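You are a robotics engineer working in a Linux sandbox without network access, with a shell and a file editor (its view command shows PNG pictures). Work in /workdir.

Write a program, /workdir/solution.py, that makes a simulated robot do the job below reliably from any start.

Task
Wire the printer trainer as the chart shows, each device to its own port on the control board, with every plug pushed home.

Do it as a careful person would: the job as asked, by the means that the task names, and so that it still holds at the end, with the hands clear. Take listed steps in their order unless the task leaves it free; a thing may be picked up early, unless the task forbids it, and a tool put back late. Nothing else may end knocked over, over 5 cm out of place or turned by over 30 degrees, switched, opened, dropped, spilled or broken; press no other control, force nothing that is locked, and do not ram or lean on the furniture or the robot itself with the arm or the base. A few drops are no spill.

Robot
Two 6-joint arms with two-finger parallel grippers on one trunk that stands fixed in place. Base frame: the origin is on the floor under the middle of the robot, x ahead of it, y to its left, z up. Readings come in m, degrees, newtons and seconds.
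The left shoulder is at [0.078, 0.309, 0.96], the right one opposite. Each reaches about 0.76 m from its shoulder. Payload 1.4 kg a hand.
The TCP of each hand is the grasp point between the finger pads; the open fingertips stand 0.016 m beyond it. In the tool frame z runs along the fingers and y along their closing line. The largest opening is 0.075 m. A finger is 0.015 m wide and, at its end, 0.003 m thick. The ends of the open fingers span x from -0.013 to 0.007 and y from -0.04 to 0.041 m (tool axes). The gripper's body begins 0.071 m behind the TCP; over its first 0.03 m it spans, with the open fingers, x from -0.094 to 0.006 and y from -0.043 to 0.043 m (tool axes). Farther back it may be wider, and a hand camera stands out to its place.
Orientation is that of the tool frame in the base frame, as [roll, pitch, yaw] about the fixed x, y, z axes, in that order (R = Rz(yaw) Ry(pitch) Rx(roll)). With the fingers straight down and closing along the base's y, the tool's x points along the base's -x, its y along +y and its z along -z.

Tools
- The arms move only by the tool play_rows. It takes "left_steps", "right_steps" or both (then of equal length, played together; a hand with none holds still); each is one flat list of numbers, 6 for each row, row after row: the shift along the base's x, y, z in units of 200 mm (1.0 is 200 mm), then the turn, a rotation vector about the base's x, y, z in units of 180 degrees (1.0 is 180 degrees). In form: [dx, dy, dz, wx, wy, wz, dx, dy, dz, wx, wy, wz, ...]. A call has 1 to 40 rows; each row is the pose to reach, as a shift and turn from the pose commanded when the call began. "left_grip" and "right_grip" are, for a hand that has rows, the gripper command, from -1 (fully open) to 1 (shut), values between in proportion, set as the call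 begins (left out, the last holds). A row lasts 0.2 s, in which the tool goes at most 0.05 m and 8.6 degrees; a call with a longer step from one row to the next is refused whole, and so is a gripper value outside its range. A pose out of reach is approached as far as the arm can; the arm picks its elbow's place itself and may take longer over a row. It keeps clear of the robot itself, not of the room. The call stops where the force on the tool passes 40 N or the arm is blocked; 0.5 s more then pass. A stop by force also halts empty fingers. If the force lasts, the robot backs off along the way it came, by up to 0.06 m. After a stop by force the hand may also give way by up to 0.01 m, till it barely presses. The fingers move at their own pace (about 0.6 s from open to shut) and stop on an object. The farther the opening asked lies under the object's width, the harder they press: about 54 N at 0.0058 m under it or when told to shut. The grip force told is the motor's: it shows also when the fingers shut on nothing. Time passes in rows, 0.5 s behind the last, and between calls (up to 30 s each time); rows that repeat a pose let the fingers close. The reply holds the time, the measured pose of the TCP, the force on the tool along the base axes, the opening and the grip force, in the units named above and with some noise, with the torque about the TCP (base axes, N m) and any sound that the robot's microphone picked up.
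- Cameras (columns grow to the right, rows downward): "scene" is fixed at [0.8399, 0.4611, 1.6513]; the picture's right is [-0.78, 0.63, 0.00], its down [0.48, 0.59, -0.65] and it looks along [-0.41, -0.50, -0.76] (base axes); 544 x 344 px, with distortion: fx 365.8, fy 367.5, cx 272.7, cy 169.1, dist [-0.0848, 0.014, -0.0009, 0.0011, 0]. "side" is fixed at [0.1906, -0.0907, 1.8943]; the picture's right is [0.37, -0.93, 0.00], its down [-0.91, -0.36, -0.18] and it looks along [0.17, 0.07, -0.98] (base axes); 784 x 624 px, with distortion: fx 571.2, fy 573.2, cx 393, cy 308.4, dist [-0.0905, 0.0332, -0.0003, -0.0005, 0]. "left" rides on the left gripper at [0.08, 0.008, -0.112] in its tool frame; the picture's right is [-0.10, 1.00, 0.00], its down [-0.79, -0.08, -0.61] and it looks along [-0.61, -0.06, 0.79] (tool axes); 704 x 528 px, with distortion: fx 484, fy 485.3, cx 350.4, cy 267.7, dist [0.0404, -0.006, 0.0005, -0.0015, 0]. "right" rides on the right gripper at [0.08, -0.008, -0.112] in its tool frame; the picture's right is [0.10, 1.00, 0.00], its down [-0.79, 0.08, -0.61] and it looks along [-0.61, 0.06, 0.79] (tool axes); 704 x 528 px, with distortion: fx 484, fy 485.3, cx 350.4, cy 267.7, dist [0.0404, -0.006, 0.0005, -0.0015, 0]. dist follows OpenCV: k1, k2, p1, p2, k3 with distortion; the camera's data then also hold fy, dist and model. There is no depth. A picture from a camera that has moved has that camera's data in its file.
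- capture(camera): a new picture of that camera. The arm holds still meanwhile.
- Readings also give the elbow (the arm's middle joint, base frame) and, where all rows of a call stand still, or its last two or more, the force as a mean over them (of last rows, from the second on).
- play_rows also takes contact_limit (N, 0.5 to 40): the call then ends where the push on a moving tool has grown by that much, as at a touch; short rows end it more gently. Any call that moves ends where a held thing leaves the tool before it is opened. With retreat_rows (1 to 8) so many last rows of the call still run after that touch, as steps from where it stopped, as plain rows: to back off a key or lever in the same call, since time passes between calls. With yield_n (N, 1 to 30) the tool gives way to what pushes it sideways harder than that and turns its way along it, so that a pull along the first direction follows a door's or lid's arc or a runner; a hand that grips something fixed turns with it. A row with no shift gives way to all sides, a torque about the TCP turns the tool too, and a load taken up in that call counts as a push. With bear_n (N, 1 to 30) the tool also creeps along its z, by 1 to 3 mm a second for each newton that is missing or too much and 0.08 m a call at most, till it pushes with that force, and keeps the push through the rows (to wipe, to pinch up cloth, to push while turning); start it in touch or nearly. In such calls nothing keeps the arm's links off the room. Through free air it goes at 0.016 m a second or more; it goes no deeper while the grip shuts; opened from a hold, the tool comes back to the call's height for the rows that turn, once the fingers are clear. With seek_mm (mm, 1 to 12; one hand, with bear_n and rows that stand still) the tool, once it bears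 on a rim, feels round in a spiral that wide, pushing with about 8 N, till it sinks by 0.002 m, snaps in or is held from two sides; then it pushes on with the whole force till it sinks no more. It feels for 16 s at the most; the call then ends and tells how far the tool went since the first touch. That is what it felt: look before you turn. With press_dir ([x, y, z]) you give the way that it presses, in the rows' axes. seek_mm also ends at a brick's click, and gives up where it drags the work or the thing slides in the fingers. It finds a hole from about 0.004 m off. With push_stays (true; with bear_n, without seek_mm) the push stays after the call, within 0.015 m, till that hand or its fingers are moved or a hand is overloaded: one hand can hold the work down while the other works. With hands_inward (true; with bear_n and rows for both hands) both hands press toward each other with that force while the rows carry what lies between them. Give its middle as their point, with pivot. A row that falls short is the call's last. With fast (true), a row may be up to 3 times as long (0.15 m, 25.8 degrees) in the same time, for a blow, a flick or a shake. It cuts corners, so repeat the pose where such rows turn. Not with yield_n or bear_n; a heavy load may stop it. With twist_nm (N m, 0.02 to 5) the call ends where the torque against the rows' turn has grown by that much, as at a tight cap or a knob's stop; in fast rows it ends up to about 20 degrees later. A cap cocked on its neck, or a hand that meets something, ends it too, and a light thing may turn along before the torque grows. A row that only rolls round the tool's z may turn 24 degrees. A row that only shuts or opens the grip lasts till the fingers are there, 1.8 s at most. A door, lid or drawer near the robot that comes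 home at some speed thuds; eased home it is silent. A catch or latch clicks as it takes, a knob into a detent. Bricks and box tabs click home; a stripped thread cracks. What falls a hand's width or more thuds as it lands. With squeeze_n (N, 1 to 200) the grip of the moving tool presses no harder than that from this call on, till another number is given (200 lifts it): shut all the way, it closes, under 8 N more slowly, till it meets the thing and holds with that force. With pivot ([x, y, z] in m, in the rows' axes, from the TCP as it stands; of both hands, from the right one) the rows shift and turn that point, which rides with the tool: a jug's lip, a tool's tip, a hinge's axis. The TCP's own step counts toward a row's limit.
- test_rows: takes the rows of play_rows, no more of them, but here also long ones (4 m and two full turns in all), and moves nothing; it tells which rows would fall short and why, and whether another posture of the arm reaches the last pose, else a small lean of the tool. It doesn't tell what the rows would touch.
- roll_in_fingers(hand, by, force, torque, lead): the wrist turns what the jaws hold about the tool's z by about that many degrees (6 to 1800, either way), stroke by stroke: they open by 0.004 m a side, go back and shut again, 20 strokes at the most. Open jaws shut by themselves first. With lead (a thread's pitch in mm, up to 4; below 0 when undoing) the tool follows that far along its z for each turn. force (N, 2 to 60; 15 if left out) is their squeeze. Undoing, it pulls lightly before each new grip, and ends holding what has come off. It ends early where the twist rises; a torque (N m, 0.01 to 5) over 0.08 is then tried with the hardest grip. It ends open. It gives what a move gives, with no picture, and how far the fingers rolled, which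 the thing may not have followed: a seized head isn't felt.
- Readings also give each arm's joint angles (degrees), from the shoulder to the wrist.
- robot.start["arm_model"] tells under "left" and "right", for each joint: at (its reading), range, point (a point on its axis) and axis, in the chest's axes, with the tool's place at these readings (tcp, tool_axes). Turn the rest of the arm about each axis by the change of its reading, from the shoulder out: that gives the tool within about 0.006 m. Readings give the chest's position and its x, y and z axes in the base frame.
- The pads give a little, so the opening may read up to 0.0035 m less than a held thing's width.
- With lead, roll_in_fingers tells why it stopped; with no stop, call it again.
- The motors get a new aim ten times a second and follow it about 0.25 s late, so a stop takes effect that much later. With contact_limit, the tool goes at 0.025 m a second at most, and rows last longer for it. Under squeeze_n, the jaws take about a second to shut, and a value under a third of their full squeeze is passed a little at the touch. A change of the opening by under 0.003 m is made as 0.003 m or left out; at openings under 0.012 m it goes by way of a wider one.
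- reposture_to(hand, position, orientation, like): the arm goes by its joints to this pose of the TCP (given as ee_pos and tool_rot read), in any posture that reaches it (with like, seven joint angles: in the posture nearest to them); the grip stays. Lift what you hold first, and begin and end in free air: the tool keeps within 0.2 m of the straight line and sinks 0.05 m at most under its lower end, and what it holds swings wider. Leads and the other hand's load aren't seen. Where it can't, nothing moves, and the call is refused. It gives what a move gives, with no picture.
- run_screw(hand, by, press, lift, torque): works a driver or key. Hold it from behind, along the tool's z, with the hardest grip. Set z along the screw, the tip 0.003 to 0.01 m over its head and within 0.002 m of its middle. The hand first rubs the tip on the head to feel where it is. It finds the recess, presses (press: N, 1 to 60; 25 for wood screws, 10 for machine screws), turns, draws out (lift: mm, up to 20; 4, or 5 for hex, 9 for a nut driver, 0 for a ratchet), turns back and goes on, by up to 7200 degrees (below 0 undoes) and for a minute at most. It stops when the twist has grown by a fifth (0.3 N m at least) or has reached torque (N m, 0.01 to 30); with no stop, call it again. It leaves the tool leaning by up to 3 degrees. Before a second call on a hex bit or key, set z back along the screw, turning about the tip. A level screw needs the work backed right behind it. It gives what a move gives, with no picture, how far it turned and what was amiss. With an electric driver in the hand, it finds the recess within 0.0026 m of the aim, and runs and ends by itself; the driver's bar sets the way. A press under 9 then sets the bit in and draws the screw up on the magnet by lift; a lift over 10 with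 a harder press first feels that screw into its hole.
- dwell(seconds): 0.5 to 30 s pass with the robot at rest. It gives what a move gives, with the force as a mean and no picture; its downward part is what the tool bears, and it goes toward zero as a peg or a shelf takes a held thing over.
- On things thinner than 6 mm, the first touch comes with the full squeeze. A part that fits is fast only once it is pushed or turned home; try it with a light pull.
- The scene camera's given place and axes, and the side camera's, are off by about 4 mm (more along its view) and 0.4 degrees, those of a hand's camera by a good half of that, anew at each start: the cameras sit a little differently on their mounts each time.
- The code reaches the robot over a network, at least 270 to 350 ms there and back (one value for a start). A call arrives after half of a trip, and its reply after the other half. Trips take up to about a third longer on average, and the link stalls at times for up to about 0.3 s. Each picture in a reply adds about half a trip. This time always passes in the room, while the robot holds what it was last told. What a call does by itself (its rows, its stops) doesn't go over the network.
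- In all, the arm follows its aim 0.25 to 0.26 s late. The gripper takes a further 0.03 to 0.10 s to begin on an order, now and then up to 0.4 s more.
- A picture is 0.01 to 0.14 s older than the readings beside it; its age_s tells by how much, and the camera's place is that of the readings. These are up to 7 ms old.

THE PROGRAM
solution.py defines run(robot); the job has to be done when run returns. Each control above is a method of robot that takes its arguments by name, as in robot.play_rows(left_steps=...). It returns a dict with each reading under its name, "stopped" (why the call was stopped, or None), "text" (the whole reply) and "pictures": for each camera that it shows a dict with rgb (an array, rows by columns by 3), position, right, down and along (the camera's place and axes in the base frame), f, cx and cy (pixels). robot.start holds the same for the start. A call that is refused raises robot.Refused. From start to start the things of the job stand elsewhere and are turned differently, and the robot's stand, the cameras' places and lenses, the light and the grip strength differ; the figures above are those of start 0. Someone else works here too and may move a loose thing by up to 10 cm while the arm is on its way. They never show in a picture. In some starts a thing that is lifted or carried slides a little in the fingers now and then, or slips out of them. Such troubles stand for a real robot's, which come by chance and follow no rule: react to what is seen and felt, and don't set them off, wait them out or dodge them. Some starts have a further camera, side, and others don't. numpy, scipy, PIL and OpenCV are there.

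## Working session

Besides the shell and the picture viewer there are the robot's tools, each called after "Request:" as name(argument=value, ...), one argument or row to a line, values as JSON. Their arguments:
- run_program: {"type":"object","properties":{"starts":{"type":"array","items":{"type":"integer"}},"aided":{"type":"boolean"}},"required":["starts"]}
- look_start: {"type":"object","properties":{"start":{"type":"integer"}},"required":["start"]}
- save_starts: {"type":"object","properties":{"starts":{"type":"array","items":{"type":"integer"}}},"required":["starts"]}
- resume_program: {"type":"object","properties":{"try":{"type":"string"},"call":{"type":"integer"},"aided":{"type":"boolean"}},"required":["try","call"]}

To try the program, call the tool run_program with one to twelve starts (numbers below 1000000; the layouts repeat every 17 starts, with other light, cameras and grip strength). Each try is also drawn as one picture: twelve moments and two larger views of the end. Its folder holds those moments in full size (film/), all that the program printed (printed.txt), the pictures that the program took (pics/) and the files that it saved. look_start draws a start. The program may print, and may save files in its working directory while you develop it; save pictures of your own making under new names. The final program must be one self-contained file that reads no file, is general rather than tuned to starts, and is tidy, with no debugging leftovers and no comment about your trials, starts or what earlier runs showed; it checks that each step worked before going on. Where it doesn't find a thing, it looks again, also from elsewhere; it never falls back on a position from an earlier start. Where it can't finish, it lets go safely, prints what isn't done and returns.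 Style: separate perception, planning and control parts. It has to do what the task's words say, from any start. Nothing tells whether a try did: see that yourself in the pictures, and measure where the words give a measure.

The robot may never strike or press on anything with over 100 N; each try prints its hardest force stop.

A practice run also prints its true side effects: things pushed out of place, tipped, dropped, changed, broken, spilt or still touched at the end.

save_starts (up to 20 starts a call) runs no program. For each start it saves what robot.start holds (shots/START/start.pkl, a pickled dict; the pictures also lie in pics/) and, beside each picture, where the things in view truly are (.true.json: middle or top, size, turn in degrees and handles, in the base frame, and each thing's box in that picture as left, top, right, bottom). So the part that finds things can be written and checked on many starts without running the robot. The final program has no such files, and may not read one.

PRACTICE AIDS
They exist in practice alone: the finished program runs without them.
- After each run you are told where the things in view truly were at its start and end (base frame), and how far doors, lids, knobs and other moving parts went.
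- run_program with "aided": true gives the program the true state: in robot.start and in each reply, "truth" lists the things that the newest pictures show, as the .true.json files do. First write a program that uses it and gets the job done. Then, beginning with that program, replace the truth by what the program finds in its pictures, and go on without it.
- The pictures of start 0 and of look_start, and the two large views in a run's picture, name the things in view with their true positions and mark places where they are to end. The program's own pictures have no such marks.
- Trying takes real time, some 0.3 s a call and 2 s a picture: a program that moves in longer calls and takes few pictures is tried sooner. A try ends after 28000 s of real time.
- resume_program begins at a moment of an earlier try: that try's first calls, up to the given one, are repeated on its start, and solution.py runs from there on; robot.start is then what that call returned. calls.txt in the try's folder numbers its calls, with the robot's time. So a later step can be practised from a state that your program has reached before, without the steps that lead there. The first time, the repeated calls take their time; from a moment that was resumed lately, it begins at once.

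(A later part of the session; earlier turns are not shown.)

```bash
cd /workdir; cat src/c_plugs.py
```

```text
# ---------------------------------------------------------------------------------------- colours

def plate_white(view):
    """Colour of the blank plate in this picture; None if too little of it shows."""
    blank = np.r_[grid(np.arange(-120, 0, 10), [-185, -170, -160, 160, 190], [12]),
                  grid([-24, -14], np.arange(-190, 191, 10), [12])] * MM
    pixels = view.project(blank)
    pixels = pixels[sample(view.clear, pixels) > 0.99]
    if len(pixels) < 12:
        return None
    colours = sample(view.rgb.astype(np.float32), pixels)
    return np.median(colours[colours[:, 0] >= np.median(colours[:, 0])], 0)


def colour_maps(view, white):
    """How far each pixel has the colour of each lead, or of a plug's nose (packed)."""
    rgb = blurred(view.rgb, 0.7) / white.astype(np.float32)
    value = rgb.max(-1)
    around = cv2.blur(cv2.morphologyEx(value, cv2.MORPH_CLOSE, np.ones((61, 61), np.uint8)), (15, 15))
    red, green, blue = np.moveaxis(np.log(blurred(rgb, 0.6) + 0.03), -1, 0)
    tint = np.maximum(np.maximum(abs(red - green), abs(green - blue)), abs(red - blue))
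    maps = {'black': ramp(value / np.clip(around, 0.42, 0.72), 0.75, 0.45) * ramp(tint, 0.5, 0.25),
            'red': ramp(red - green, 0.25, 0.8) * ramp(blue - green, 0.35, 0.2) * ramp(green - blue, 0.7, 0.4),
            'yellow': ramp(green - blue, 0.3, 1.0) * ramp(red - green, 0.6, 0.4) * ramp(red - green, -0.2, -0.05),
            'blue': ramp(blue - red, 0.25, 0.8) * ramp(blue - green, 0.05, 0.25)}
    ground = cv2.medianBlur(np.clip(value[::2, ::2] * 128, 0, 255).astype(np.uint8), 41) / np.float32(128)
    ground = np.clip(cv2.resize(ground, value.shape[::-1]), 0.45, 0.8)
    maps['nose'] = (0.5 * ramp(value / ground, 0.6, 0.9) + 0.5 * ramp(value / ground, 1.0, 1.3)) * ramp(tint, 0.5, 0.3)
    return {kind: packed(share) for kind, share in maps.items()}


class Evidence:
    """What a picture says for and against leads (-1 to 1), given the things that hide or resemble them."""

    def __init__(self, view, white, scene):
        self.view, self.white, self.eye = view, white, view.pose[:3, 3]
        self.colours = colour_maps(view, white)
        shading = blurred(view.rgb, 0.7) / white.astype(np.float32)
        self.shading, self.shade = packed(shading / 1.5), packed(np.sqrt(blurred(shading.max(-1), 1.2)) / 1.5)
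        self.cover = packed(np.ones(view.clear.shape))  # distance of the nearest standing thing
        beyond, on_plate = self.grounds(scene)
        self.alike = {colour: beyond.copy() for colour in COLOURS} | {'nose': beyond | on_plate}
        for solid, colour in scene.solids()[2:]:
            depths = (solid - self.eye) @ view.pose[:3, 2]
            if depths.min() > 0.01:
                mask = view.outline([solid], margin=3)
                self.cover[mask] = np.minimum(self.cover[mask], packed(depths.mean()))
                self.alike[colour or 'nose'] |= mask
        self.layers = {}

    def grounds(self, scene):
        """Masks of the pixels that show the chart or something off the table, and of those on the plate."""
        rows, columns = np.mgrid[2:self.cover.shape[0]:4, 2:self.cover.shape[1]:4]
        pixels = np.c_[columns.ravel(), rows.ravel()]

        def on(box, margin=0.0):
            return within(self.view.at_height(pixels, box[1, 2]), box, margin)

        beyond = ~on(TABLE, 3 * MM)
        if scene.chart is not None:
            eye, rays = carry(inv(scene.chart), [self.eye])[0], self.view.rays(pixels) @ scene.chart[:3, :3]
            reach = -eye[0] / rays[:, 0]
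            hits = eye[1:] + reach[:, None] * rays[:, 1:] - [0, CHART_SIZE[1] / 2]
            beyond |= (reach > 0) & (abs(hits) < CHART_SIZE / 2 + 5 * MM).all(1)
        return [cv2.resize(mask.reshape(rows.shape).astype(np.uint8), self.cover.shape[::-1]) > 0
                for mask in (beyond, on(PLATE) & ~on(BOARD))]

    def without(self, plugs):
        """The evidence that is left when these plugs are accounted for."""
        rest = copy.copy(self)
        solids = [np.r_[plug.solid(), carry(plug.frame, corners(*BOOT_BOX))] for plug in plugs if self.shows(plug.middle())]
        taken = self.view.outline(solids, margin=2)
        rest.alike, rest.layers = {colour: mask | taken for colour, mask in self.alike.items()}, {}
        return rest

    def votes(self, colour):
        return np.minimum(self.colours[colour] / np.float32(127) - 1, 1 - np.float32(0.85) * self.alike[colour]) * self.view.clear

    def clutter(self):
        """Where any lead shows, with a rim round it."""
        if 'clutter' not in self.layers:
            votes = np.max([self.votes(colour) for colour in COLOURS], 0)
            self.layers['clutter'] = cv2.dilate(packed(ramp(votes, 0.2, 0.8)), np.ones((7, 7), np.uint8))
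        return self.layers['clutter']

    def steps(self, colour):
        """The shading, with how far an edge at each pixel counts for a plug of the colour."""
        if ('steps', colour) not in self.layers:
            self.layers['steps', colour] = np.dstack([self.shading, packed(self.view.clear * (1 - 0.6 * self.alike[colour]))])
        return self.layers['steps', colour]

    def read(self, colour, local):
        """Votes for the colour, a nose and a boot at points of the camera's frame; none is against a hidden point."""
        if colour not in self.layers:
            votes = blurred(np.dstack([self.votes(kind) for kind in (colour, 'nose', 'black')]), 2)
            self.layers[colour] = np.dstack([packed(votes / 2 + 0.5), self.cover])
        values = sample(self.layers[colour], self.view.pixels(local), 0.5)
        return np.maximum(2 * values[..., :-1] - 1, np.where(local[..., 2:] > values[..., -1:], 0, -1))

    def local(self, points):
        return (points - self.eye) @ self.view.pose[:3, :3]

    def shows(self, points):
        return sample(self.view.clear, self.view.project(points)) > 0.5


def climb(score, spread, rounds=10, count=160, start=None):
    """The step that scores best, found by drawing ever closer round the best of random steps."""
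    generator = np.random.default_rng(0)
    best = middle = np.zeros(len(spread)) if start is None else start
    scatter = np.diag(np.square(spread))
    for _ in range(rounds):
        steps = np.r_[[best, middle], generator.multivariate_normal(middle, scatter, count, method='cholesky')]
        scores = score(steps)
        elite = steps[np.argsort(-scores)[:count // 8]]
        scatter = 0.25 * scatter + 0.75 * (elite - middle).T @ (elite - middle) / len(elite)
        best, middle = elite[0], elite.mean(0)
    return best, scores.max()


# ---------------------------------------------------------------------------------------- chart

def find_chart(sights):
    """The chart's frame by its three coloured bars; None if they do not show."""
    along = np.linspace(*CHART_BAR_ENDS + [3 * MM, -3 * MM], 12)
    ys = np.r_[along, CHART_BAR_ENDS + [-12 * MM, 12 * MM]]
    weights = np.r_[np.ones(12), -2, -2] / 12

    def score(places, blur):
        frames, total = chart_frame(places), 0
        for colour, height in CHART_BARS.items():
            points = carry(frames, grid([0], ys, [height]))
            votes = sum(sample(cv2.GaussianBlur(s.colours[colour] * s.view.clear, (0, 0), blur), s.view.project(points)) for s in sights)
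            total = total + np.sqrt(np.maximum(votes @ weights, 0))
        return total

    seeds = grid(np.arange(0.1, 0.34, 5 * MM), np.arange(-0.16, 0.161, 0.02), np.arange(-24, 25, 3) * DEG)
    start = seeds[score(seeds, 3).argmax()]
    place, value = climb(lambda places: score(places, 1.5), [4 * MM, 12 * MM, 2 * DEG], 6, start=start)
    return chart_frame(place) if value > 0.8 else None


# ---------------------------------------------------------------------------------------- plugs

def blocked(points, eyes, box):
    """Whether a box stands between points (n, m, 3) and their eyes (n, 3)."""
    inverse = 1 / (eyes[:, None] - points + np.float32(1e-9))
    one, other = (box[0] - points) * inverse, (box[1] - points) * inverse
    enter, leave = np.minimum(one, other), np.maximum(one, other)
    enter = np.maximum(np.maximum(enter[..., 0], enter[..., 1]), enter[..., 2])
    return np.minimum(np.minimum(leave[..., 0], leave[..., 1]), leave[..., 2]) > np.maximum(enter, 0)


class Block:
    """A rounded box with sample points on the three faces and nine edges that show from its upper corner."""
    CORNERS = np.array([[1, 1], [1, -1], [-1, 1]])  # the inner edge and the two of the outline

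    def __init__(self, box, radius, count, hiders):
        self.middle, self.half, self.radius = box.mean(0), (box[1] - box[0]) / 2, radius
        self.hiders = [hider.astype(np.float32) for hider in hiders]
        cells = (np.arange(count) * 2 + 1) / count - 1
        self.faces = np.concatenate([np.roll(grid([1], cells, cells), a, 1) for a in range(3)]) * self.half
        self.areas = 4 * self.half.prod() / self.half / count ** 2
        edges = np.array([[np.roll(grid(np.linspace(-0.8, 0.8, 5), [i], [j]), a, 1) for i, j in self.CORNERS] for a in range(3)])
        self.edges = edges * (self.half - radius)
        self.borders = (edges == 1).all(2)

    def turned(self, points, eyes):
        """The points mirrored to the side of each eye, and which of them nothing hides."""
        points = (self.middle + np.sign(eyes - self.middle)[:, None] * points).astype(np.float32)
        return points, ~np.any([blocked(points, eyes, hider) for hider in self.hiders], 0)

    def patches(self, eyes):
        """Points on the faces, with the area that each stands for as seen from the eye."""
        points, shown = self.turned(self.faces, eyes)
        sight = eyes - self.middle
        slant = np.maximum(abs(sight) - self.half, 0) / norm(sight, axis=1, keepdims=True)
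        return points, shown * np.repeat(slant * self.areas, len(self.faces) // 3, 1)

    def outlines(self, eyes):
        """Points on the edges (eyes, direction, corner, along, 3), and which of them show."""
        sight = abs(eyes - self.middle)
        bulge = np.zeros((len(eyes), 3, 3, 1, 3))
        for a in range(3):
            others = [(a + 1) % 3, (a + 2) % 3]
            bulge[:, a, :, 0][..., others] = unit(sight[:, others[::-1]])[:, None] * self.CORNERS
            bulge[:, a, 0, 0, others] = np.sqrt(0.5)
        points, shown = self.turned((self.edges + self.radius * bulge).reshape(len(eyes), -1, 3), eyes)
        facing = ((sight > self.half)[:, None, None] & self.borders).any(-1)
        return points.reshape(-1, 3, 3, 5, 3), shown.reshape(-1, 3, 3, 5) & facing[..., None]


class PlugModel:
    """Scores poses of a plug against pictures."""
    TRAIL = (np.outer([22, 25.5, 30, 36], [0, 0, -1]) * MM).astype(np.float32)  # boot and first stretch of cable
    TRAIL_AREAS = np.array([35, 30, 30, 20]) * MM ** 2
    FULL_AREA, FULL_LENGTH = 450 * MM ** 2, 100 * MM

    def __init__(self, colour):
        self.colour = colour
        body, nose = body_box(colour), nose_box(colour)
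        self.body, self.nose = Block(body, 1.1 * MM, 4, [nose, BOOT_BOX]), Block(nose, 0.5 * MM, 3, [body])
        self.corners = np.r_[corners(*body), corners(*nose)]

    def areas(self, sight, local, eyes, distance):
        """Votes of the faces less their unevenness, weighted by the room that they take up in the picture."""
        total = 0
        for kind, block in enumerate((self.body, self.nose)):
            points, areas = block.patches(eyes)
            points = carry(local, points)
            shade = 1.5 * sample(sight.shade, sight.view.pixels(points)).reshape(len(eyes), 3, -1)
            weights = areas.reshape(shade.shape) + 1e-12
            uneven = abs(shade - np.average(shade, 2, weights)[..., None]).reshape(areas.shape)
            total = total + ((sight.read(self.colour, points)[..., kind] - ramp(uneven, 0.01, 0.1)) * areas).sum(1)
        trail = np.broadcast_to(self.TRAIL, (len(eyes), 4, 3))
        areas = self.TRAIL_AREAS * ~blocked(trail, eyes, self.nose.hiders[0]) * norm(unit(eyes)[:, :2], axis=1)[:, None]
        total = total + (sight.read(self.colour, carry(local, trail))[..., ::2].max(-1) * areas).sum(1)
        return total * (distance / norm(eyes - self.body.middle, axis=1)) ** 2 / self.FULL_AREA

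    def edges(self, sight, local, eyes, masked):
        """Steps of brightness or colour across the edges."""
        total = 0
        for block in (self.body, self.nose):
            points, shown = block.outlines(eyes)
            if block is self.nose:
                shown &= points[..., 2] > 0.9 * MM
            pixels = sight.view.pixels(carry(local, points.reshape(len(eyes), -1, 3))).reshape(-1, 3, 3, 5, 2)
            along = pixels[..., -1, :] - pixels[..., 0, :]
            across = unit(along)[..., None, ::-1] * np.float32([1, -1])
            one, other = (sample(sight.steps(self.colour), pixels + side * across) for side in (1, -1))
            step = norm(((one - other)[..., :3] * shown[..., None]).sum(-2), axis=-1) / np.maximum(shown.sum(-1), 1)
            weight = (shown * np.minimum(one[..., 3], other[..., 3]) if masked else shown).mean(-1)
            # An inner edge that falls together with the outline must not count twice.
            apart = abs(((pixels[:, :, 1:, 2] - pixels[:, :, :1, 2]) * across[:, :, :1, 0]).sum(-1))
            weight[:, :, 0] *= ramp(np.where(weight[:, :, 1:] > 0, apart, 9).min(-1), 2, 5)
            length = norm(along, axis=-1) * norm(eyes, axis=1)[:, None, None] / sight.view.lens[0, 0] / 0.7
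            total = total + (np.log1p(75 * step) / 3.3 * weight * length).sum((1, 2))
        return total / self.FULL_LENGTH

    def score(self, frames, sights, around, edges=1.0, masked=True):
        """Sum over the pictures, each good for about one, of poses near a point."""
        total = 0
        for sight in sights:
            local = (inv(sight.view.pose) @ frames).astype(np.float32)
            eyes = -(local[:, None, :3, 3] @ local[:, :3, :3])[:, 0]
            total = total + self.areas(sight, local, eyes, norm(sight.eye - around))
            if edges:
                total = total + edges * self.edges(sight, local, eyes, masked)
        return total / (1 + edges)


MODELS = {colour: PlugModel(colour) for colour in COLOURS}
PLUG_TURNS = np.concatenate([plug_turn(*grid(np.arange(count) / count * 2 * np.pi, [dip * DEG], np.arange(4) * np.pi / 4).T)
                             for dip, count in ((-65, 6), (-40, 12), (-18, 16), (0, 20), (18, 16), (40, 12), (62, 8), (85, 3))])


def resting(frames, model, relief):
    """Log prior of poses: a plug does not sink into things, and mostly lies flat on them."""
    heights = relief.clearance(carry(frames, model.corners))
    lowest, second_face = heights.min(1), np.sort(heights[:, :8], 1)[:, 3]
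    return (-0.3 * ramp(-lowest, 0.5 * MM, 8 * MM) - 0.1 * ramp(lowest, 0.5 * MM, 6 * MM)
            - 0.05 * ramp(lowest, 0, 40 * MM) - 0.1 * ramp(second_face, 1 * MM, 6 * MM))


def refine_plug(colour, frame, sights, relief, spread=(2 * MM, 9 * DEG), rounds=8):
    """The plug that fits best near a pose."""
    model, back = MODELS[colour], pose([0, 0, BODY_LENGTH / 2])
    middle = frame @ inv(back)

    def score(steps):
        frames = nudged(middle, steps) @ back
        return model.score(frames, sights, middle[:3, 3]) + resting(frames, model, relief)

    step, value = climb(score, np.repeat(spread, 3), rounds, 120)
    return Plug(colour, nudged(middle, step) @ back, value)


def realign_plug(plug, sight):
    """The plug shifted over the table to where this picture shows it; its quality is that in this picture."""
    def score(steps):
        frames = shifted(plug.frame, np.c_[steps, np.zeros(len(steps))])
        return MODELS[plug.colour].score(frames, [sight], plug.middle()) - 0.06 * np.log1p((norm(steps, axis=1) / (5 * MM)) ** 2)

    seeds = grid(*[np.arange(-36, 37, 3) * MM] * 2)
    step, value = climb(score, [2 * MM] * 2, 4, start=seeds[score(seeds).argmax()])
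    return Plug(plug.colour, shifted(plug.frame, [*step, 0]), value)


def fit_plug(colour, middle, sights, relief):
    """The plug that fits best with its body about a point, however it is turned."""
    model, back = MODELS[colour], pose([0, 0, BODY_LENGTH / 2])
    middles = pose(middle, PLUG_TURNS)
    scores = model.score(middles @ back, sights, middle, edges=0)
    middles = np.repeat(middles[np.argsort(-scores)[:150]], 8, 0)
    frames = nudged(middles, np.random.default_rng(0).normal(0, np.repeat([2.5 * MM, 6 * DEG], 3), (1200, 6))) @ back
    scores = model.score(frames, sights, middle, edges=0) + resting(frames, model, relief)
    fits = []
    for _ in range(4):
        best = frames[scores.argmax()]
        fits.append(refine_plug(colour, best, sights, relief, (1.5 * MM, 10 * DEG), 4))
        scores = np.where(frames[:, :3, 2] @ best[:3, 2] > 0.8, -9, scores)
    best = max(fits, key=lambda plug: plug.quality).frame
    return max((refine_plug(colour, best @ pose(turn=about(2, roll)), sights, relief, (1.2 * MM, 8 * DEG), 6)
                for roll in (0, np.pi / 3, -np.pi / 3)), key=lambda plug: plug.quality)


def blob_votes(sight, colour, points):
    """Whether a patch of the colour, as thick as a plug's body, shows at each point."""
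    thickness = [cv2.distanceTransform(((sight.colours[colour] > packed(level)) & sight.view.clear).astype(np.uint8), cv2.DIST_L2, 3)
                 for level in (0.55, 0.15)]
    local = sight.local(points)
    pixels = sight.view.pixels(local)
    values = sample(np.dstack(thickness + [sight.alike[colour], sight.cover / np.float32(254)]), pixels)
    radii = values[:, :2] * local[:, 2:] / sight.view.lens[0, 0]
    votes = ((2 * ramp(radii, 1.5 * MM, 6 * MM) - 1) * (radii < 16 * MM) - [0, 0.25]).max(1)
    return np.clip(votes, np.where(local[:, 2] > values[:, 3], 0, -1), 1 - 0.8 * values[:, 2]) * sample(sight.view.clear, pixels)


def showing_best(sights, point):
    """The few pictures that show a point from nearest."""
    return sorted((sight for sight in sights if sight.shows(point)), key=lambda sight: norm(sight.eye - point))[:5]


def find_plugs(colour, sights, points, relief, most):
    """Loose plugs of a colour with their bodies near some of the points, the surest first."""
    prior = -0.25 * ramp(relief.clearance(points), 7 * MM, 30 * MM)
    plugs, votes = [], sum(blob_votes(sight, colour, points) for sight in sights)
    for _ in range(most + 3):
        best = (votes + prior).argmax()
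        if (votes + prior)[best] < 0.6 or len(plugs) == most:
            break
        showing = showing_best(sights, points[best])
        plug = fit_plug(colour, points[best], showing, relief)
        plug.total = (votes + prior)[best]; plug.views = len(showing)
        prior[norm(points - points[best], axis=1) < 10 * MM] = -9
        if plug.quality > 0.5 * len(showing) ** 0.8 and (within(plug.middle(), PLATE, -10 * MM)
                                                          or relief.clearance(plug.middle()) > max(plug.middle()[2] - 1 * MM, 0)):
            plugs.append(plug)
            prior[norm(points - plug.middle(), axis=1) < 10 * MM] = -9
            sights = [sight.without([plug]) for sight in sights]
            votes = sum(blob_votes(sight, colour, points) for sight in sights)
    return plugs


def resting_places(relief, low, high, height):
    """Points between two corners of the table, up to a height over what is below them."""
    step = 4 * MM
    low, high = np.maximum(low[:2], TABLE[0, :2]), np.minimum(high[:2], TABLE[1, :2])
    ground, heights = grid(np.arange(low[0], high[0], step), np.arange(low[1], high[1], step), [0]), np.arange(6 * MM, 0.1, step)
    ground = ground[within(ground, PLATE) | (relief.clearance(ground) > -1 * MM)]
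    below, above = np.nonzero((heights + relief.clearance(ground)[:, None] > 4 * MM)
                              & (heights + relief.clearance(ground, 20 * MM)[:, None] < height))
    return ground[below] + np.outer(heights[above], UP)


class HeldPicture:
    """The picture of a held plug, squared up to the fingers: its rows follow each other from tail to nose."""
    STEP, REACH = 0.2 * MM, np.array([40, 14]) * MM
    ROUNDING, CHAMFER, MARGIN = 1.1 * MM, 1.4 * MM, 1.2 * MM

    def __init__(self, view, white):
        self.eye = carry(inv(view.tool), [view.pose[:3, 3]])[0]
        self.ray = unit((PINCH - self.eye) * [1, 0, 1])
        self.axes = np.array([np.cross([0, 1, 0], self.ray), [0, 1, 0]])
        rows, columns = (np.arange(-reach, reach, self.STEP) for reach in self.REACH)
        pixels = view.project(carry(view.tool, PINCH + grid(rows, columns) @ self.axes)).reshape(len(rows), -1, 2)
        image = np.log(sample((view.rgb / white).astype(np.float32), pixels) + np.float32(0.06))
        down = np.gradient(cv2.GaussianBlur(image, (0, 0), 3, sigmaY=1.2), axis=0)
        aside = np.gradient(cv2.GaussianBlur(image, (0, 0), 1.2, sigmaY=6), axis=1)
        self.edge, self.side, self.rise = (np.log1p(100 * step) / 3 for step in (
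            norm(down, axis=-1), norm(aside, axis=-1), np.maximum(down.max(-1), 0)))
        self.unrest = np.cumsum(self.edge - 0.15, 0) / 50
        self.pale = ramp(blurred(image.min(-1), 2), -1.2, -0.6)

    def score(self, hold, frames):
        """Log likelihood of the plug's poses in the tool frame: edges where it has them, even faces between."""
        halves = [box(hold.colour)[1, :2][::-1 if hold.sideways else 1] for box in (body_box, nose_box)]
        (deep, wide), (thick, slim) = halves
        r, c, m = self.ROUNDING, self.CHAMFER, self.MARGIN
        # Seen from the side: the corners of the body and of the nose's end, the near ones first, and the nose's root.
        profile = np.r_[grid([deep - r, r - deep], [0], [-r, r - BODY_LENGTH]),
                        grid([thick - c, c - thick], [0], [NOSE_LENGTH - c]), [[thick, 0, 0]]]
        local = np.swapaxes(carry(frames @ pose(turn=about(2, -np.pi / 2 * hold.sideways)), profile) - self.eye, 0, 1)
        scale = (PINCH - self.eye) @ self.ray / (local @ self.ray)
        rows, middles = local @ self.axes[0] * scale, local[..., 1] * scale + self.eye[1]

        def at(image, row, corner, offsets):
            columns = middles[corner, :, None] + scale[corner, :, None] * offsets
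            places = np.stack([columns, row[:, None] + 0 * columns], -1)
            return sample(image, (places + self.REACH[::-1]) / self.STEP).mean(1)

        def unrest(upper, lower, *where):
            return (at(self.unrest, upper - m, *where) - at(self.unrest, lower + m, *where)) * (upper - lower > 2 * m)

        both, rim = np.array([-1, 1]), 0.8 * MM
        spine, shoulders = both * (slim - 2 * MM), both * (wide + max(slim, 3.6 * MM)) / 2
        tip, root = np.maximum(rows[4], rows[5]) + c, np.maximum(rows[0] + rim, rows[6])
        front, rear = np.maximum(rows[0], rows[2]) + rim, np.minimum(rows[1], rows[3]) - rim
        brow, heel = rows[0] + 0.8 * rim, rows[1] - 0.8 * rim
        edges = (6 * at(self.edge, tip, 4, spine) + 10 * at(self.rise, root, 0, spine)
                 + 8 * at(self.edge, front, 0, shoulders) + 6 * at(self.edge, rear, 3, shoulders)
                 + 5.5 * at(self.edge, heel, 1, spine) + 4 * at(self.side, (tip + root) / 2, 6, both * slim)
                 + 7.5 * ramp(heel - rear, 1 * MM, 2.5 * MM) * (at(self.edge, heel, 1, shoulders) - 0.74)
                 + 8 * ramp(front - brow, 1 * MM, 2.5 * MM) * (at(self.edge, brow, 0, np.r_[spine, shoulders]) - 0.33))
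        uneven = (4.7 * unrest(brow, heel, 0, np.r_[spine, shoulders]) + 4.3 * unrest(front, brow, 2, shoulders)
                  + 13 * unrest(heel, rear, 3, shoulders) + 7.4 * unrest(tip, root, 6, spine))
        return edges - uneven + 2 * at(self.pale, (tip + root) / 2, 6, spine) - 10.5 * at(self.pale, rear + m, 3, shoulders)


HOLD_SPREADS = np.array([[1.5 * MM, 0.7 * MM, 3 * DEG], [5 * MM, 1.5 * MM, 28 * DEG]])  # if it has stayed, or slid


def fit_hold(hold, sight, floor=None):
    """How a plug sits in the fingers, given how it last did; also the quality of the fit.

    A picture tells little of its distance, which is gauged by the height of a floor that the nose stands on.
    The hold stays gauged unless the plug has slid.
    """
    picture, tool = HeldPicture(sight.view, sight.white), sight.view.tool
    nose = corners(*nose_box(hold.colour))

    def steps(changes):
        """Steps for changes across the picture, aside and in angle; also how far they go along the line of sight."""
        flat, depth = np.c_[changes[:, :2] @ picture.axes, changes[:, 2]], np.zeros(len(changes))
        if floor is not None:
            lowest = carry(tool @ hold.frame(flat), nose)[..., 2].min(1)
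            depth = (floor - 0.4 * MM - lowest) / (tool[2, :3] @ picture.ray)
        middles = hold.middles(flat) - picture.eye
        flat[:, :3] += middles * (depth / (middles @ picture.ray))[:, None]
        return flat, depth

    def score(changes):
        moves, depth = steps(changes)
        stayed, slid = (-0.5 * ((changes / spread) ** 2).sum(1) for spread in HOLD_SPREADS)
        prior = np.logaddexp(stayed + 3 * hold.gauged, slid) - 0.5 * (depth / (7 * MM)) ** 2
        return picture.score(hold, hold.frame(moves)) + prior

    seeds = grid(np.arange(-16, 16.1, 0.4) * MM, np.array([-1, 0, 1]) * MM - hold.middle[1], np.arange(-9, 115, 3) * DEG - hold.angle)
    scores, fits = score(seeds), []
    for _ in range(4):
        start = seeds[scores.argmax()]
        fits.append(climb(score, [0.4 * MM, 0.5 * MM, 2 * DEG], 5, 80, start))
        scores[abs(seeds[:, 2] - start[2]) < 8 * DEG] = -99
    found = hold.moved(steps(max(fits, key=lambda fit: fit[1])[0][None])[0][0])
    found.gauged = floor is not None or hold.gauged and norm(found.tip() - hold.tip()) < 3 * MM
    return found, picture.score(found, found.frame()[None])[0]


def seated_quality(socket, sights):
    """How well the pictures show a plug in a socket, on average; None if none shows the socket."""
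    frame = seated(socket)
    showing = showing_best(sights, plug_middle(frame))
    return MODELS[socket.colour].score(frame[None], showing, plug_middle(frame))[0] / len(showing) if showing else None
```

```bash
cd /workdir; cat dev/t42.py; echo ------; cat dev/t43.py; echo -----; cat dev/hook.py; echo ----; cat dev/dbg.py; echo; cat dev/mk3.sh; ls data | tail -50
```

```text
import sys; a=sys.argv[1:]; sys.argv=['x']
exec(open('/workdir/dev/rl.py').read())
# per-picture score tables for seated plugs over (dz, tilts)
DZ=np.arange(-3,8.1,.5); TX=np.arange(-6,6.1,3); TY=np.arange(-9,9.1,3); G=grid(DZ,TX,TY); out=[]
for name in a[1:]:
    R=RunLog(name)
    for e in R.L:
        if not any(k in e['stack'] for k in ('search','check_sockets','locate_chart')) or not e['registered'] or e['n']<100: continue
        v=None; eye=e['pose'][:3,3]
        for i,s in enumerate(Scene().sockets):
            p=s.mouth+9.5*MM*UP; loc=carry(inv(e['pose']),[p])[0]
            if not e['filled'][i] or norm(loc)>.3 or loc[2]<.05 or abs(loc[0]/loc[2])>.68 or abs(loc[1]/loc[2])>.5: continue
            if v is None: v=R.view(e['n']); sight=Evidence(v,v.white,Scene())
            if not sight.shows(np.array([p,p+10*MM*UP,p-10*MM*UP])).all(): continue
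            base=seated(s); F=shifted(pose(s.mouth,rotation(np.c_[G[:,1:],0*G[:,0]]*DEG))@pose(-s.mouth)@base,np.outer(G[:,0],UP)*MM)
            sc=[MODELS[s.colour].score(F,[sight],p,edges=k) for k in (0,1)]
            c=[c-p for _,c,y,t in R.truth(e['n'])]; c=[x for x in c if norm(x)<.012]
            out.append(dict(run=name,n=e['n'],i=i,eye=eye-p,area=sc[0].astype(np.float32),edge=(2*sc[1]-sc[0]).astype(np.float32),true=c[0] if c else None,stack=e['stack']))
    print(name,len(out),flush=True)
pickle.dump(out,open(a[0],'wb'))
------
import pickle,numpy as np,itertools
from numpy.linalg import norm
np.set_printoptions(precision=2,suppress=True,linewidth=200)
D=pickle.load(open('data/seat_a.pkl','rb'))+pickle.load(open('data/seat_b.pkl','rb'))
DZ=np.arange(-3,8.1,.5); TX=np.arange(-6,6.1,3); TY=np.arange(-9,9.1,3); G=np.array(list(itertools.product(DZ,TX,TY)))
prior=-.004*((G[:,1]/3)**2+(G[:,2]/4)**2)
for d in D: d['el']=np.degrees(np.arccos(d['eye'][2]/norm(d['eye']))); d['bad']=d['run']=='036_42' and d['i']==5; d['mid']=d['run']=='036_35' and d['i']==4
for wa,we in ((1,0),(.5,.5),(.2,.8),(0,1)):
    print('weights',wa,we)
    for lo,hi in ((0,20),(20,35),(35,50),(50,80)):
        z=[G[(wa*d['area']+we*d['edge']+prior).argmax(),0] for d in D if lo<=d['el']<hi and not d['bad'] and not d['mid']]
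        print('  ',lo,len(z),np.percentile(z,[2,10,25,50,75,90,95,98]),'bad',[float(G[(wa*d['area']+we*d['edge']+prior).argmax(),0]) for d in D if lo<=d['el']<hi and d['bad']],'mid',[float(G[(wa*d['area']+we*d['edge']+prior).argmax(),0]) for d in D if lo<=d['el']<hi and d['mid']])
# joint over 3 random views
rng=np.random.default_rng(0)
for k in (2,3,5):
  for wa,we in ((.5,.5),(.2,.8)):
    Z=[];B=[]
    for key,g in itertools.groupby(sorted(D,key=lambda d:(d['run'],d['i'])),key=lambda d:(d['run'],d['i'])):
        g=[d for d in g if d['el']>25]
        for _ in range(20 if len(g)>=k else 0):
            s=sum(wa*g[j]['area']+we*g[j]['edge'] for j in rng.choice(len(g),k,replace=False))+prior*k
            (B if g[0]['bad'] else Z if not g[0]['mid'] else []).append(G[s.argmax(),0])
    print(k,wa,len(Z),np.percentile(Z,[2,10,50,90,95,98,99.5]),'bad',np.unique(B,return_counts=True))
-----


import traceback
LOG=[]; ROBOT=[None]; STACK=[]
def P(*a): print('%4d %6.1f'%(ROBOT[0].n,ROBOT[0].t),'  '*len(STACK),*a)
def mm(x): return np.round(np.asarray(x)*1e3,1)
def ang(F):
    z=F[:3,2]; d=np.arctan2(z[1],z[0]); dip=np.arcsin(np.clip(-z[2],-1,1)); M=plug_turn(d,dip).T@F[:3,:3]; return np.round(np.r_[d,dip,(np.arctan2(M[1,0],M[0,0])+np.pi/4)%np.pi-np.pi/4]/DEG)
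def hl(T): return np.round([bearing(np.cross(T[:3,1],UP))/DEG,np.arcsin(np.clip(T[2,0]/np.hypot(T[2,0],T[2,2]),-1,1))/DEG,np.arcsin(T[2,1])/DEG])
def truth_near(job,p):
    T=ROBOT[0].truth
    if not T: return ''
    if CENTRE[0] is None:
        B=job.arms[0].calibration.trainer; CENTRE[0]=np.array([round((B[0,3]-.01)/.05)*.05+.01,round((B[1,3]-.01)/.05)*.05+.01,.74])
    c=[(np.array(t['centre'])-CENTRE[0],t) for t in T if 'plug' in t['name']]
    if not c: return ''
    c,t=min(c,key=lambda c:norm(c[0]-p)); return '[err %s yaw %s tilt %s]'%(mm(p-c),t['yaw'],t['tilt']) if norm(p-c)<.025 else '[no truth]'
CENTRE=[None]
def sp(job,p): return '%s %s %s q%.2f/%s %s %s'%(p.colour,mm(p.middle()).round(),ang(p.frame),p.quality,getattr(p,'views',''),truth_near(job,p.middle()),np.round(getattr(p,'why',[]),3) if hasattr(p,'why') else '')
def sh(h): return 'hold %s %.1f%s%s'%(mm(h.middle),h.angle/DEG,' side'*bool(h.sideways),' G'*bool(h.gauged)) if h else 'none'
def wrap(cls,name,before=None,after=None):
    f=getattr(cls,name)
    def g(self,*a,**k):
        if before: P(name,before(self,*a,**k))
        STACK.append(name); t=time.process_time()
        try: r=f(self,*a,**k)
        except Setback as e: STACK.pop(); P('!!',name,e) if not hasattr(e,'told') else None; e.told=1; raise
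        STACK.pop()
        if after:
            o=after(self,r,*a,**k)
            if o is not None: P(name,'->',o)
        return r
    setattr(cls,name,g)
def logged(job,s):
    v=s.view; a=job.arm
    LOG.append(dict(n=ROBOT[0].n,hand=a.hand,pose=v.pose,tool=v.tool,registered=v.registered,gap=a.gap,white=s.white,mount=a.calibration.mount(),filled=[k.filled for k in job.scene.sockets],chart=job.scene.chart,stack=list(STACK),truth=ROBOT[0].truth,
        hold=job.hold and (job.hold.colour,job.hold.middle,job.hold.angle,job.hold.sideways),state=a.calibration.state,trainer=a.calibration.trainer,q=a.q,loose=[(p.colour,p.frame) for p in job.scene.loose],before=[(p.colour,p.frame) for p in job.before]))
    return '%s %s %s %s share %.2f step %s'%(a.hand,mm(v.tool[:3,3]).round(),hl(v.tool),'' if v.registered else 'UNREG',getattr(v,'share',0),mm(norm(v.step[:3])))
wrap(Job,'look',None,logged)
wrap(Job,'round',lambda j,s,a:'======== %s anchor %s'%([k.name for k in s],a and a.name))
wrap(Job,'locate_chart',None,lambda j,r:None if j.scene.chart is None else (mm(j.scene.chart[:3,3]),round(bearing(j.scene.chart[:3,2])/DEG)))
wrap(Job,'check_sockets',lambda j,s:'',lambda j,r,s:' '.join('%s:%s%s'%(k.name,k.quality and round(k.quality,2),'*'*int(k.filled)) for k in j.scene.sockets))
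wrap(Job,'note_plugs',None,lambda j,r,c,*a:''.join('\n'+' '*22+sp(j,p) for p in r) if r else None)
wrap(Job,'mates',None,lambda j,r,a,ps,*x:([np.round(p.why,3).tolist() for p in ps if hasattr(p,'why')],[ps.index(p) for p in r]))
wrap(Job,'choose_move',None,lambda j,r,*a:'%s UNPLUG cost %.1f %s'%(r[0].hand,r[2].cost,sh(r[2].hold)) if r[1] is None else '%s %s cost %.1f ] 0.0 RAKE %s %s %s'%(r[0].hand,mm(r[1].middle()).round(),r[2].cost,hl(r[2].tools[0]),mm(r[2].tools[0][:3,3]),mm(r[2].tools[-1][:3,3])) if isinstance(r[2],Rake) else '%s %s cost %.1f %s %s open %.0f %s'%(r[0].hand,mm(r[1].middle()).round(),r[2].cost,hl(r[2].tool),sh(r[2].hold),r[2].opening*1e3,'CABLE'*r[2].by_cable))
wrap(Job,'take',lambda j,*a:'',lambda j,r,*a:'gap %.1f'%(j.arm.gap*1e3))
wrap(Job,"inspect",None,lambda j,r,s,*a,**k:'%s q%.2f tip %s gap %.1f %s'%(sh(j.hold),j.quality,mm(carry(s.view.tool,[j.hold.tip()])[0]),j.arm.gap*1e3,truth_near(j,carry(s.view.tool,[j.hold.middle])[0])))
wrap(Job,'refind',None,lambda j,r,*a:sp(j,r))
wrap(Job,'approach',None,lambda j,r,*a:'%s %s'%(hl(r[1].tool),sh(r[1].hold)))
wrap(Arm,'restate',lambda a:(a.command-a.q)/DEG,lambda a,r:((a.command-a.q)/DEG,a.adrift))
wrap(Job,'pivot',lambda j,*a:'')
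wrap(Job,'lay_out',None,lambda j,r,p,t:'%s %s bend %d %s'%(mm(r).round(),hl(t),j.hold.bend,'AWAY'*j.awkward))
wrap(Job,'unplug',None,lambda j,r,*a:r)
wrap(Job,'search',None,lambda j,r,*a:'%d views %d found'%(len(j.sights),len(r)))
DIAG=True
def diag(j,s):
    if not DIAG: return ''
    for cam in (j.arm.hand,'scene'):
        r=ROBOT[0].capture(camera=cam); j.arm.heard+=str(r.get('heard','')); T=r.get('truth')
        if T is None: return ''
        truth_near(j,s.mouth)
        c=[(np.array(t['centre'])-CENTRE[0]-s.mouth-9.5*MM*UP,t) for t in T if 'plug' in t['name']]
        c=[x for x in c if norm(x[0])<.025]
        if c:
            c,t=min(c,key=lambda c:norm(c[0])); return 'TRUE %s yaw %.0f tilt %d'%(mm(c).round(),(t['yaw']+90)%180-90,t['tilt'])
    return 'TRUE none'
wrap(Job,'push_home',None,lambda j,r,s:('SNAP ' if 'snap' in j.arm.heard else 'MISS ')+diag(j,s))
wrap(Job,'feel',None,lambda j,r,w:'%s wall %s %d'%('missed' if r is None else mm((r.spot-w.spot)@w.normal),mm(w.spot).round(),bearing(w.normal)/DEG))
wrap(Job,'swivel',None,lambda j,r,w,g:'goal %.0f %s'%(g/DEG,sh(j.hold)))
wrap(Job,'gauge',None,lambda j,r,s:sh(j.hold))
wrap(Job,'sweep',None,lambda j,r,s:j.sweeps)
wrap(Job,'insert',None,lambda j,r,*a:r and 'SEATED '+r.name)
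wrap(Arm,'sink',None,lambda a,r,by:'%.0f %s'%(by*1e3,r))
wrap(Job,'enter',None,lambda j,r,s,e:'%s %s %s %s'%(s.name,r,mm(j.tip_from(s)),diag(j,s)+' slid %d %s'%(j.slid[0],mm(j.slid[1]))))
wrap(Job,'lay_down',lambda j,*a:'',lambda j,r,*a:sp(j,j.scene.loose[-1]))
wrap(Job,'park',None,None)
wrap(Arm,'lower',None,lambda a,r,pt,pl,*x,**k:'off %s F %s'%(mm(carry(a.tool(),[pt])[0]-pl),a.force))
wrap(Arm,'press',None,lambda a,r,q,pt,F:'%d tip %s'%(-F[-1][2],mm(carry(a.tool(),[pt])[0])))
wrap(Arm,'shove',None,lambda a,r,g,p,F:'%.1f off %s %s F %s'%(norm(np.reshape(F,(-1,3))[-1]),mm(offset(a.tool()@pose(SWIVEL),g[-1]@pose(SWIVEL))[:3]),hl(a.tool()),a.force))
wrap(Arm,'jaws',None,lambda a,r,*x:'gap %.1f'%(a.gap*1e3) if x[1:2]==(20,) else None)
wrap(Arm,'travel',None,lambda a,r,*x,**k:'lag %s F %s'%((a.command-a.q)/DEG,a.force) if abs((a.command-a.q)/FRICTION_LAG).max()>2.5 and k.get('hold',2) or norm(a.force)>12 else None)
_read=Arm.read
def read(self,reply):
    if reply.get('heard') and ROBOT[0]: P('HEARD',reply['heard'])
    _read(self,reply)
Arm.read=read
_realign=realign_plug
def realign_plug(p,s):
    r=_realign(p,s); P('realign',mm(r.middle()-p.middle()),'q%.2f'%r.quality) if r.quality<.5 or norm(r.middle()-p.middle())>.002 else None; return r
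_run=run
ORDER=None
def run(robot):
    if ORDER and int(abs(robot.start['left_ee_pos'][0])*1e4)%2:
        make=make_connections
        globals()['make_connections']=lambda:make()[::-1]
    _run2(robot)
def _run2(robot):
    sys.stdout=open('out.txt','w',buffering=1); ROBOT[0]=Count(robot); t=time.process_time()
    try: _run(ROBOT[0])
    except Exception: print(traceback.format_exc())
    finally:
        pickle.dump(LOG,open('log.pkl','wb')); import resource; P('end, cpu %.0f real %.0f mem %.0f'%(time.process_time()-t,time.time()-T0,resource.getrusage(0).ru_maxrss/1e3))
----
import sys,pickle,time
np.set_printoptions(precision=2,suppress=True,linewidth=200)
T0=time.time(); LIMIT=1e9
class Count:
    def __init__(s,robot,n=0): s._r=robot; s.n=n; s.start=robot.start; s.Refused=robot.Refused; s.t=0; s.truth=None; s.keys=set(); s.stops=0
    def __getattr__(s,k):
        if k.startswith('__'): raise AttributeError(k)
        f=getattr(s._r,k)
        def g(**kw):
            if time.time()-T0>LIMIT: raise RuntimeError('time limit')
            if s.stops>12: raise RuntimeError('many stops')
            r=f(**kw); s.stops=s.stops*.98+bool(r.get('stopped')); s.n+=1; s.t=r.get('time_s',s.t); s.truth=r.get('truth',s.truth); s.last=r
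            if r.get('stopped') or any('out of reach' in x for x in r): print('   >>',r.get('stopped'),[v for x,v in r.items() if 'out of reach' in x])
            new=[x for x in r if x not in s.keys]; s.keys|=set(r)
            if 0: print('   KEYS',{x:str(r[x])[:150] for x in new if x not in('pictures','truth')})
            return r
        return g
def slim(v):
    d={k:x for k,x in v.__dict__.items() if k!='maps'}; d['rgb']=cv2.imencode('.png',v.rgb)[1]; d['clear']=cv2.imencode('.png',v.clear.astype(np.uint8))[1]; return d
def fat(d):
    v=View.__new__(View); v.__dict__.update(d); v.rgb=cv2.imdecode(d['rgb'],1); v.clear=cv2.imdecode(d['clear'],0)>0
    if 'distortion' in d:
        src=cv2.initUndistortRectifyMap(v.lens,v.distortion,None,v.lens,v.rgb.shape[1::-1],cv2.CV_32FC1)
        v.rgb=cv2.remap(v.rgb,*src,cv2.INTER_CUBIC,borderMode=cv2.BORDER_REPLICATE); v.clear=cv2.remap(v.clear.astype(np.uint8),*src,cv2.INTER_NEAREST,borderMode=cv2.BORDER_REPLICATE)>0; del v.distortion
    return v

cd /workdir; cat src/*.py dev/dbg.py dev/hook.py > solution.py; for a in "$@"; do echo "$a" >> solution.py; done; python3 -c "exec(open('solution.py').read())"
holds_026.pkl
holds_027.pkl
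holds_028.pkl
holds_029.pkl
reg.pkl
s10.pkl
s11.pkl
s12.pkl
s4.pkl
s5.pkl
s6.pkl
s7.pkl
s8.pkl
s9.pkl
seat_a.pkl
seat_b.pkl
src_026
src_027
src_028
src_029
src_030
src_031
src_032
src_033
src_035
src_036
w.npy
```

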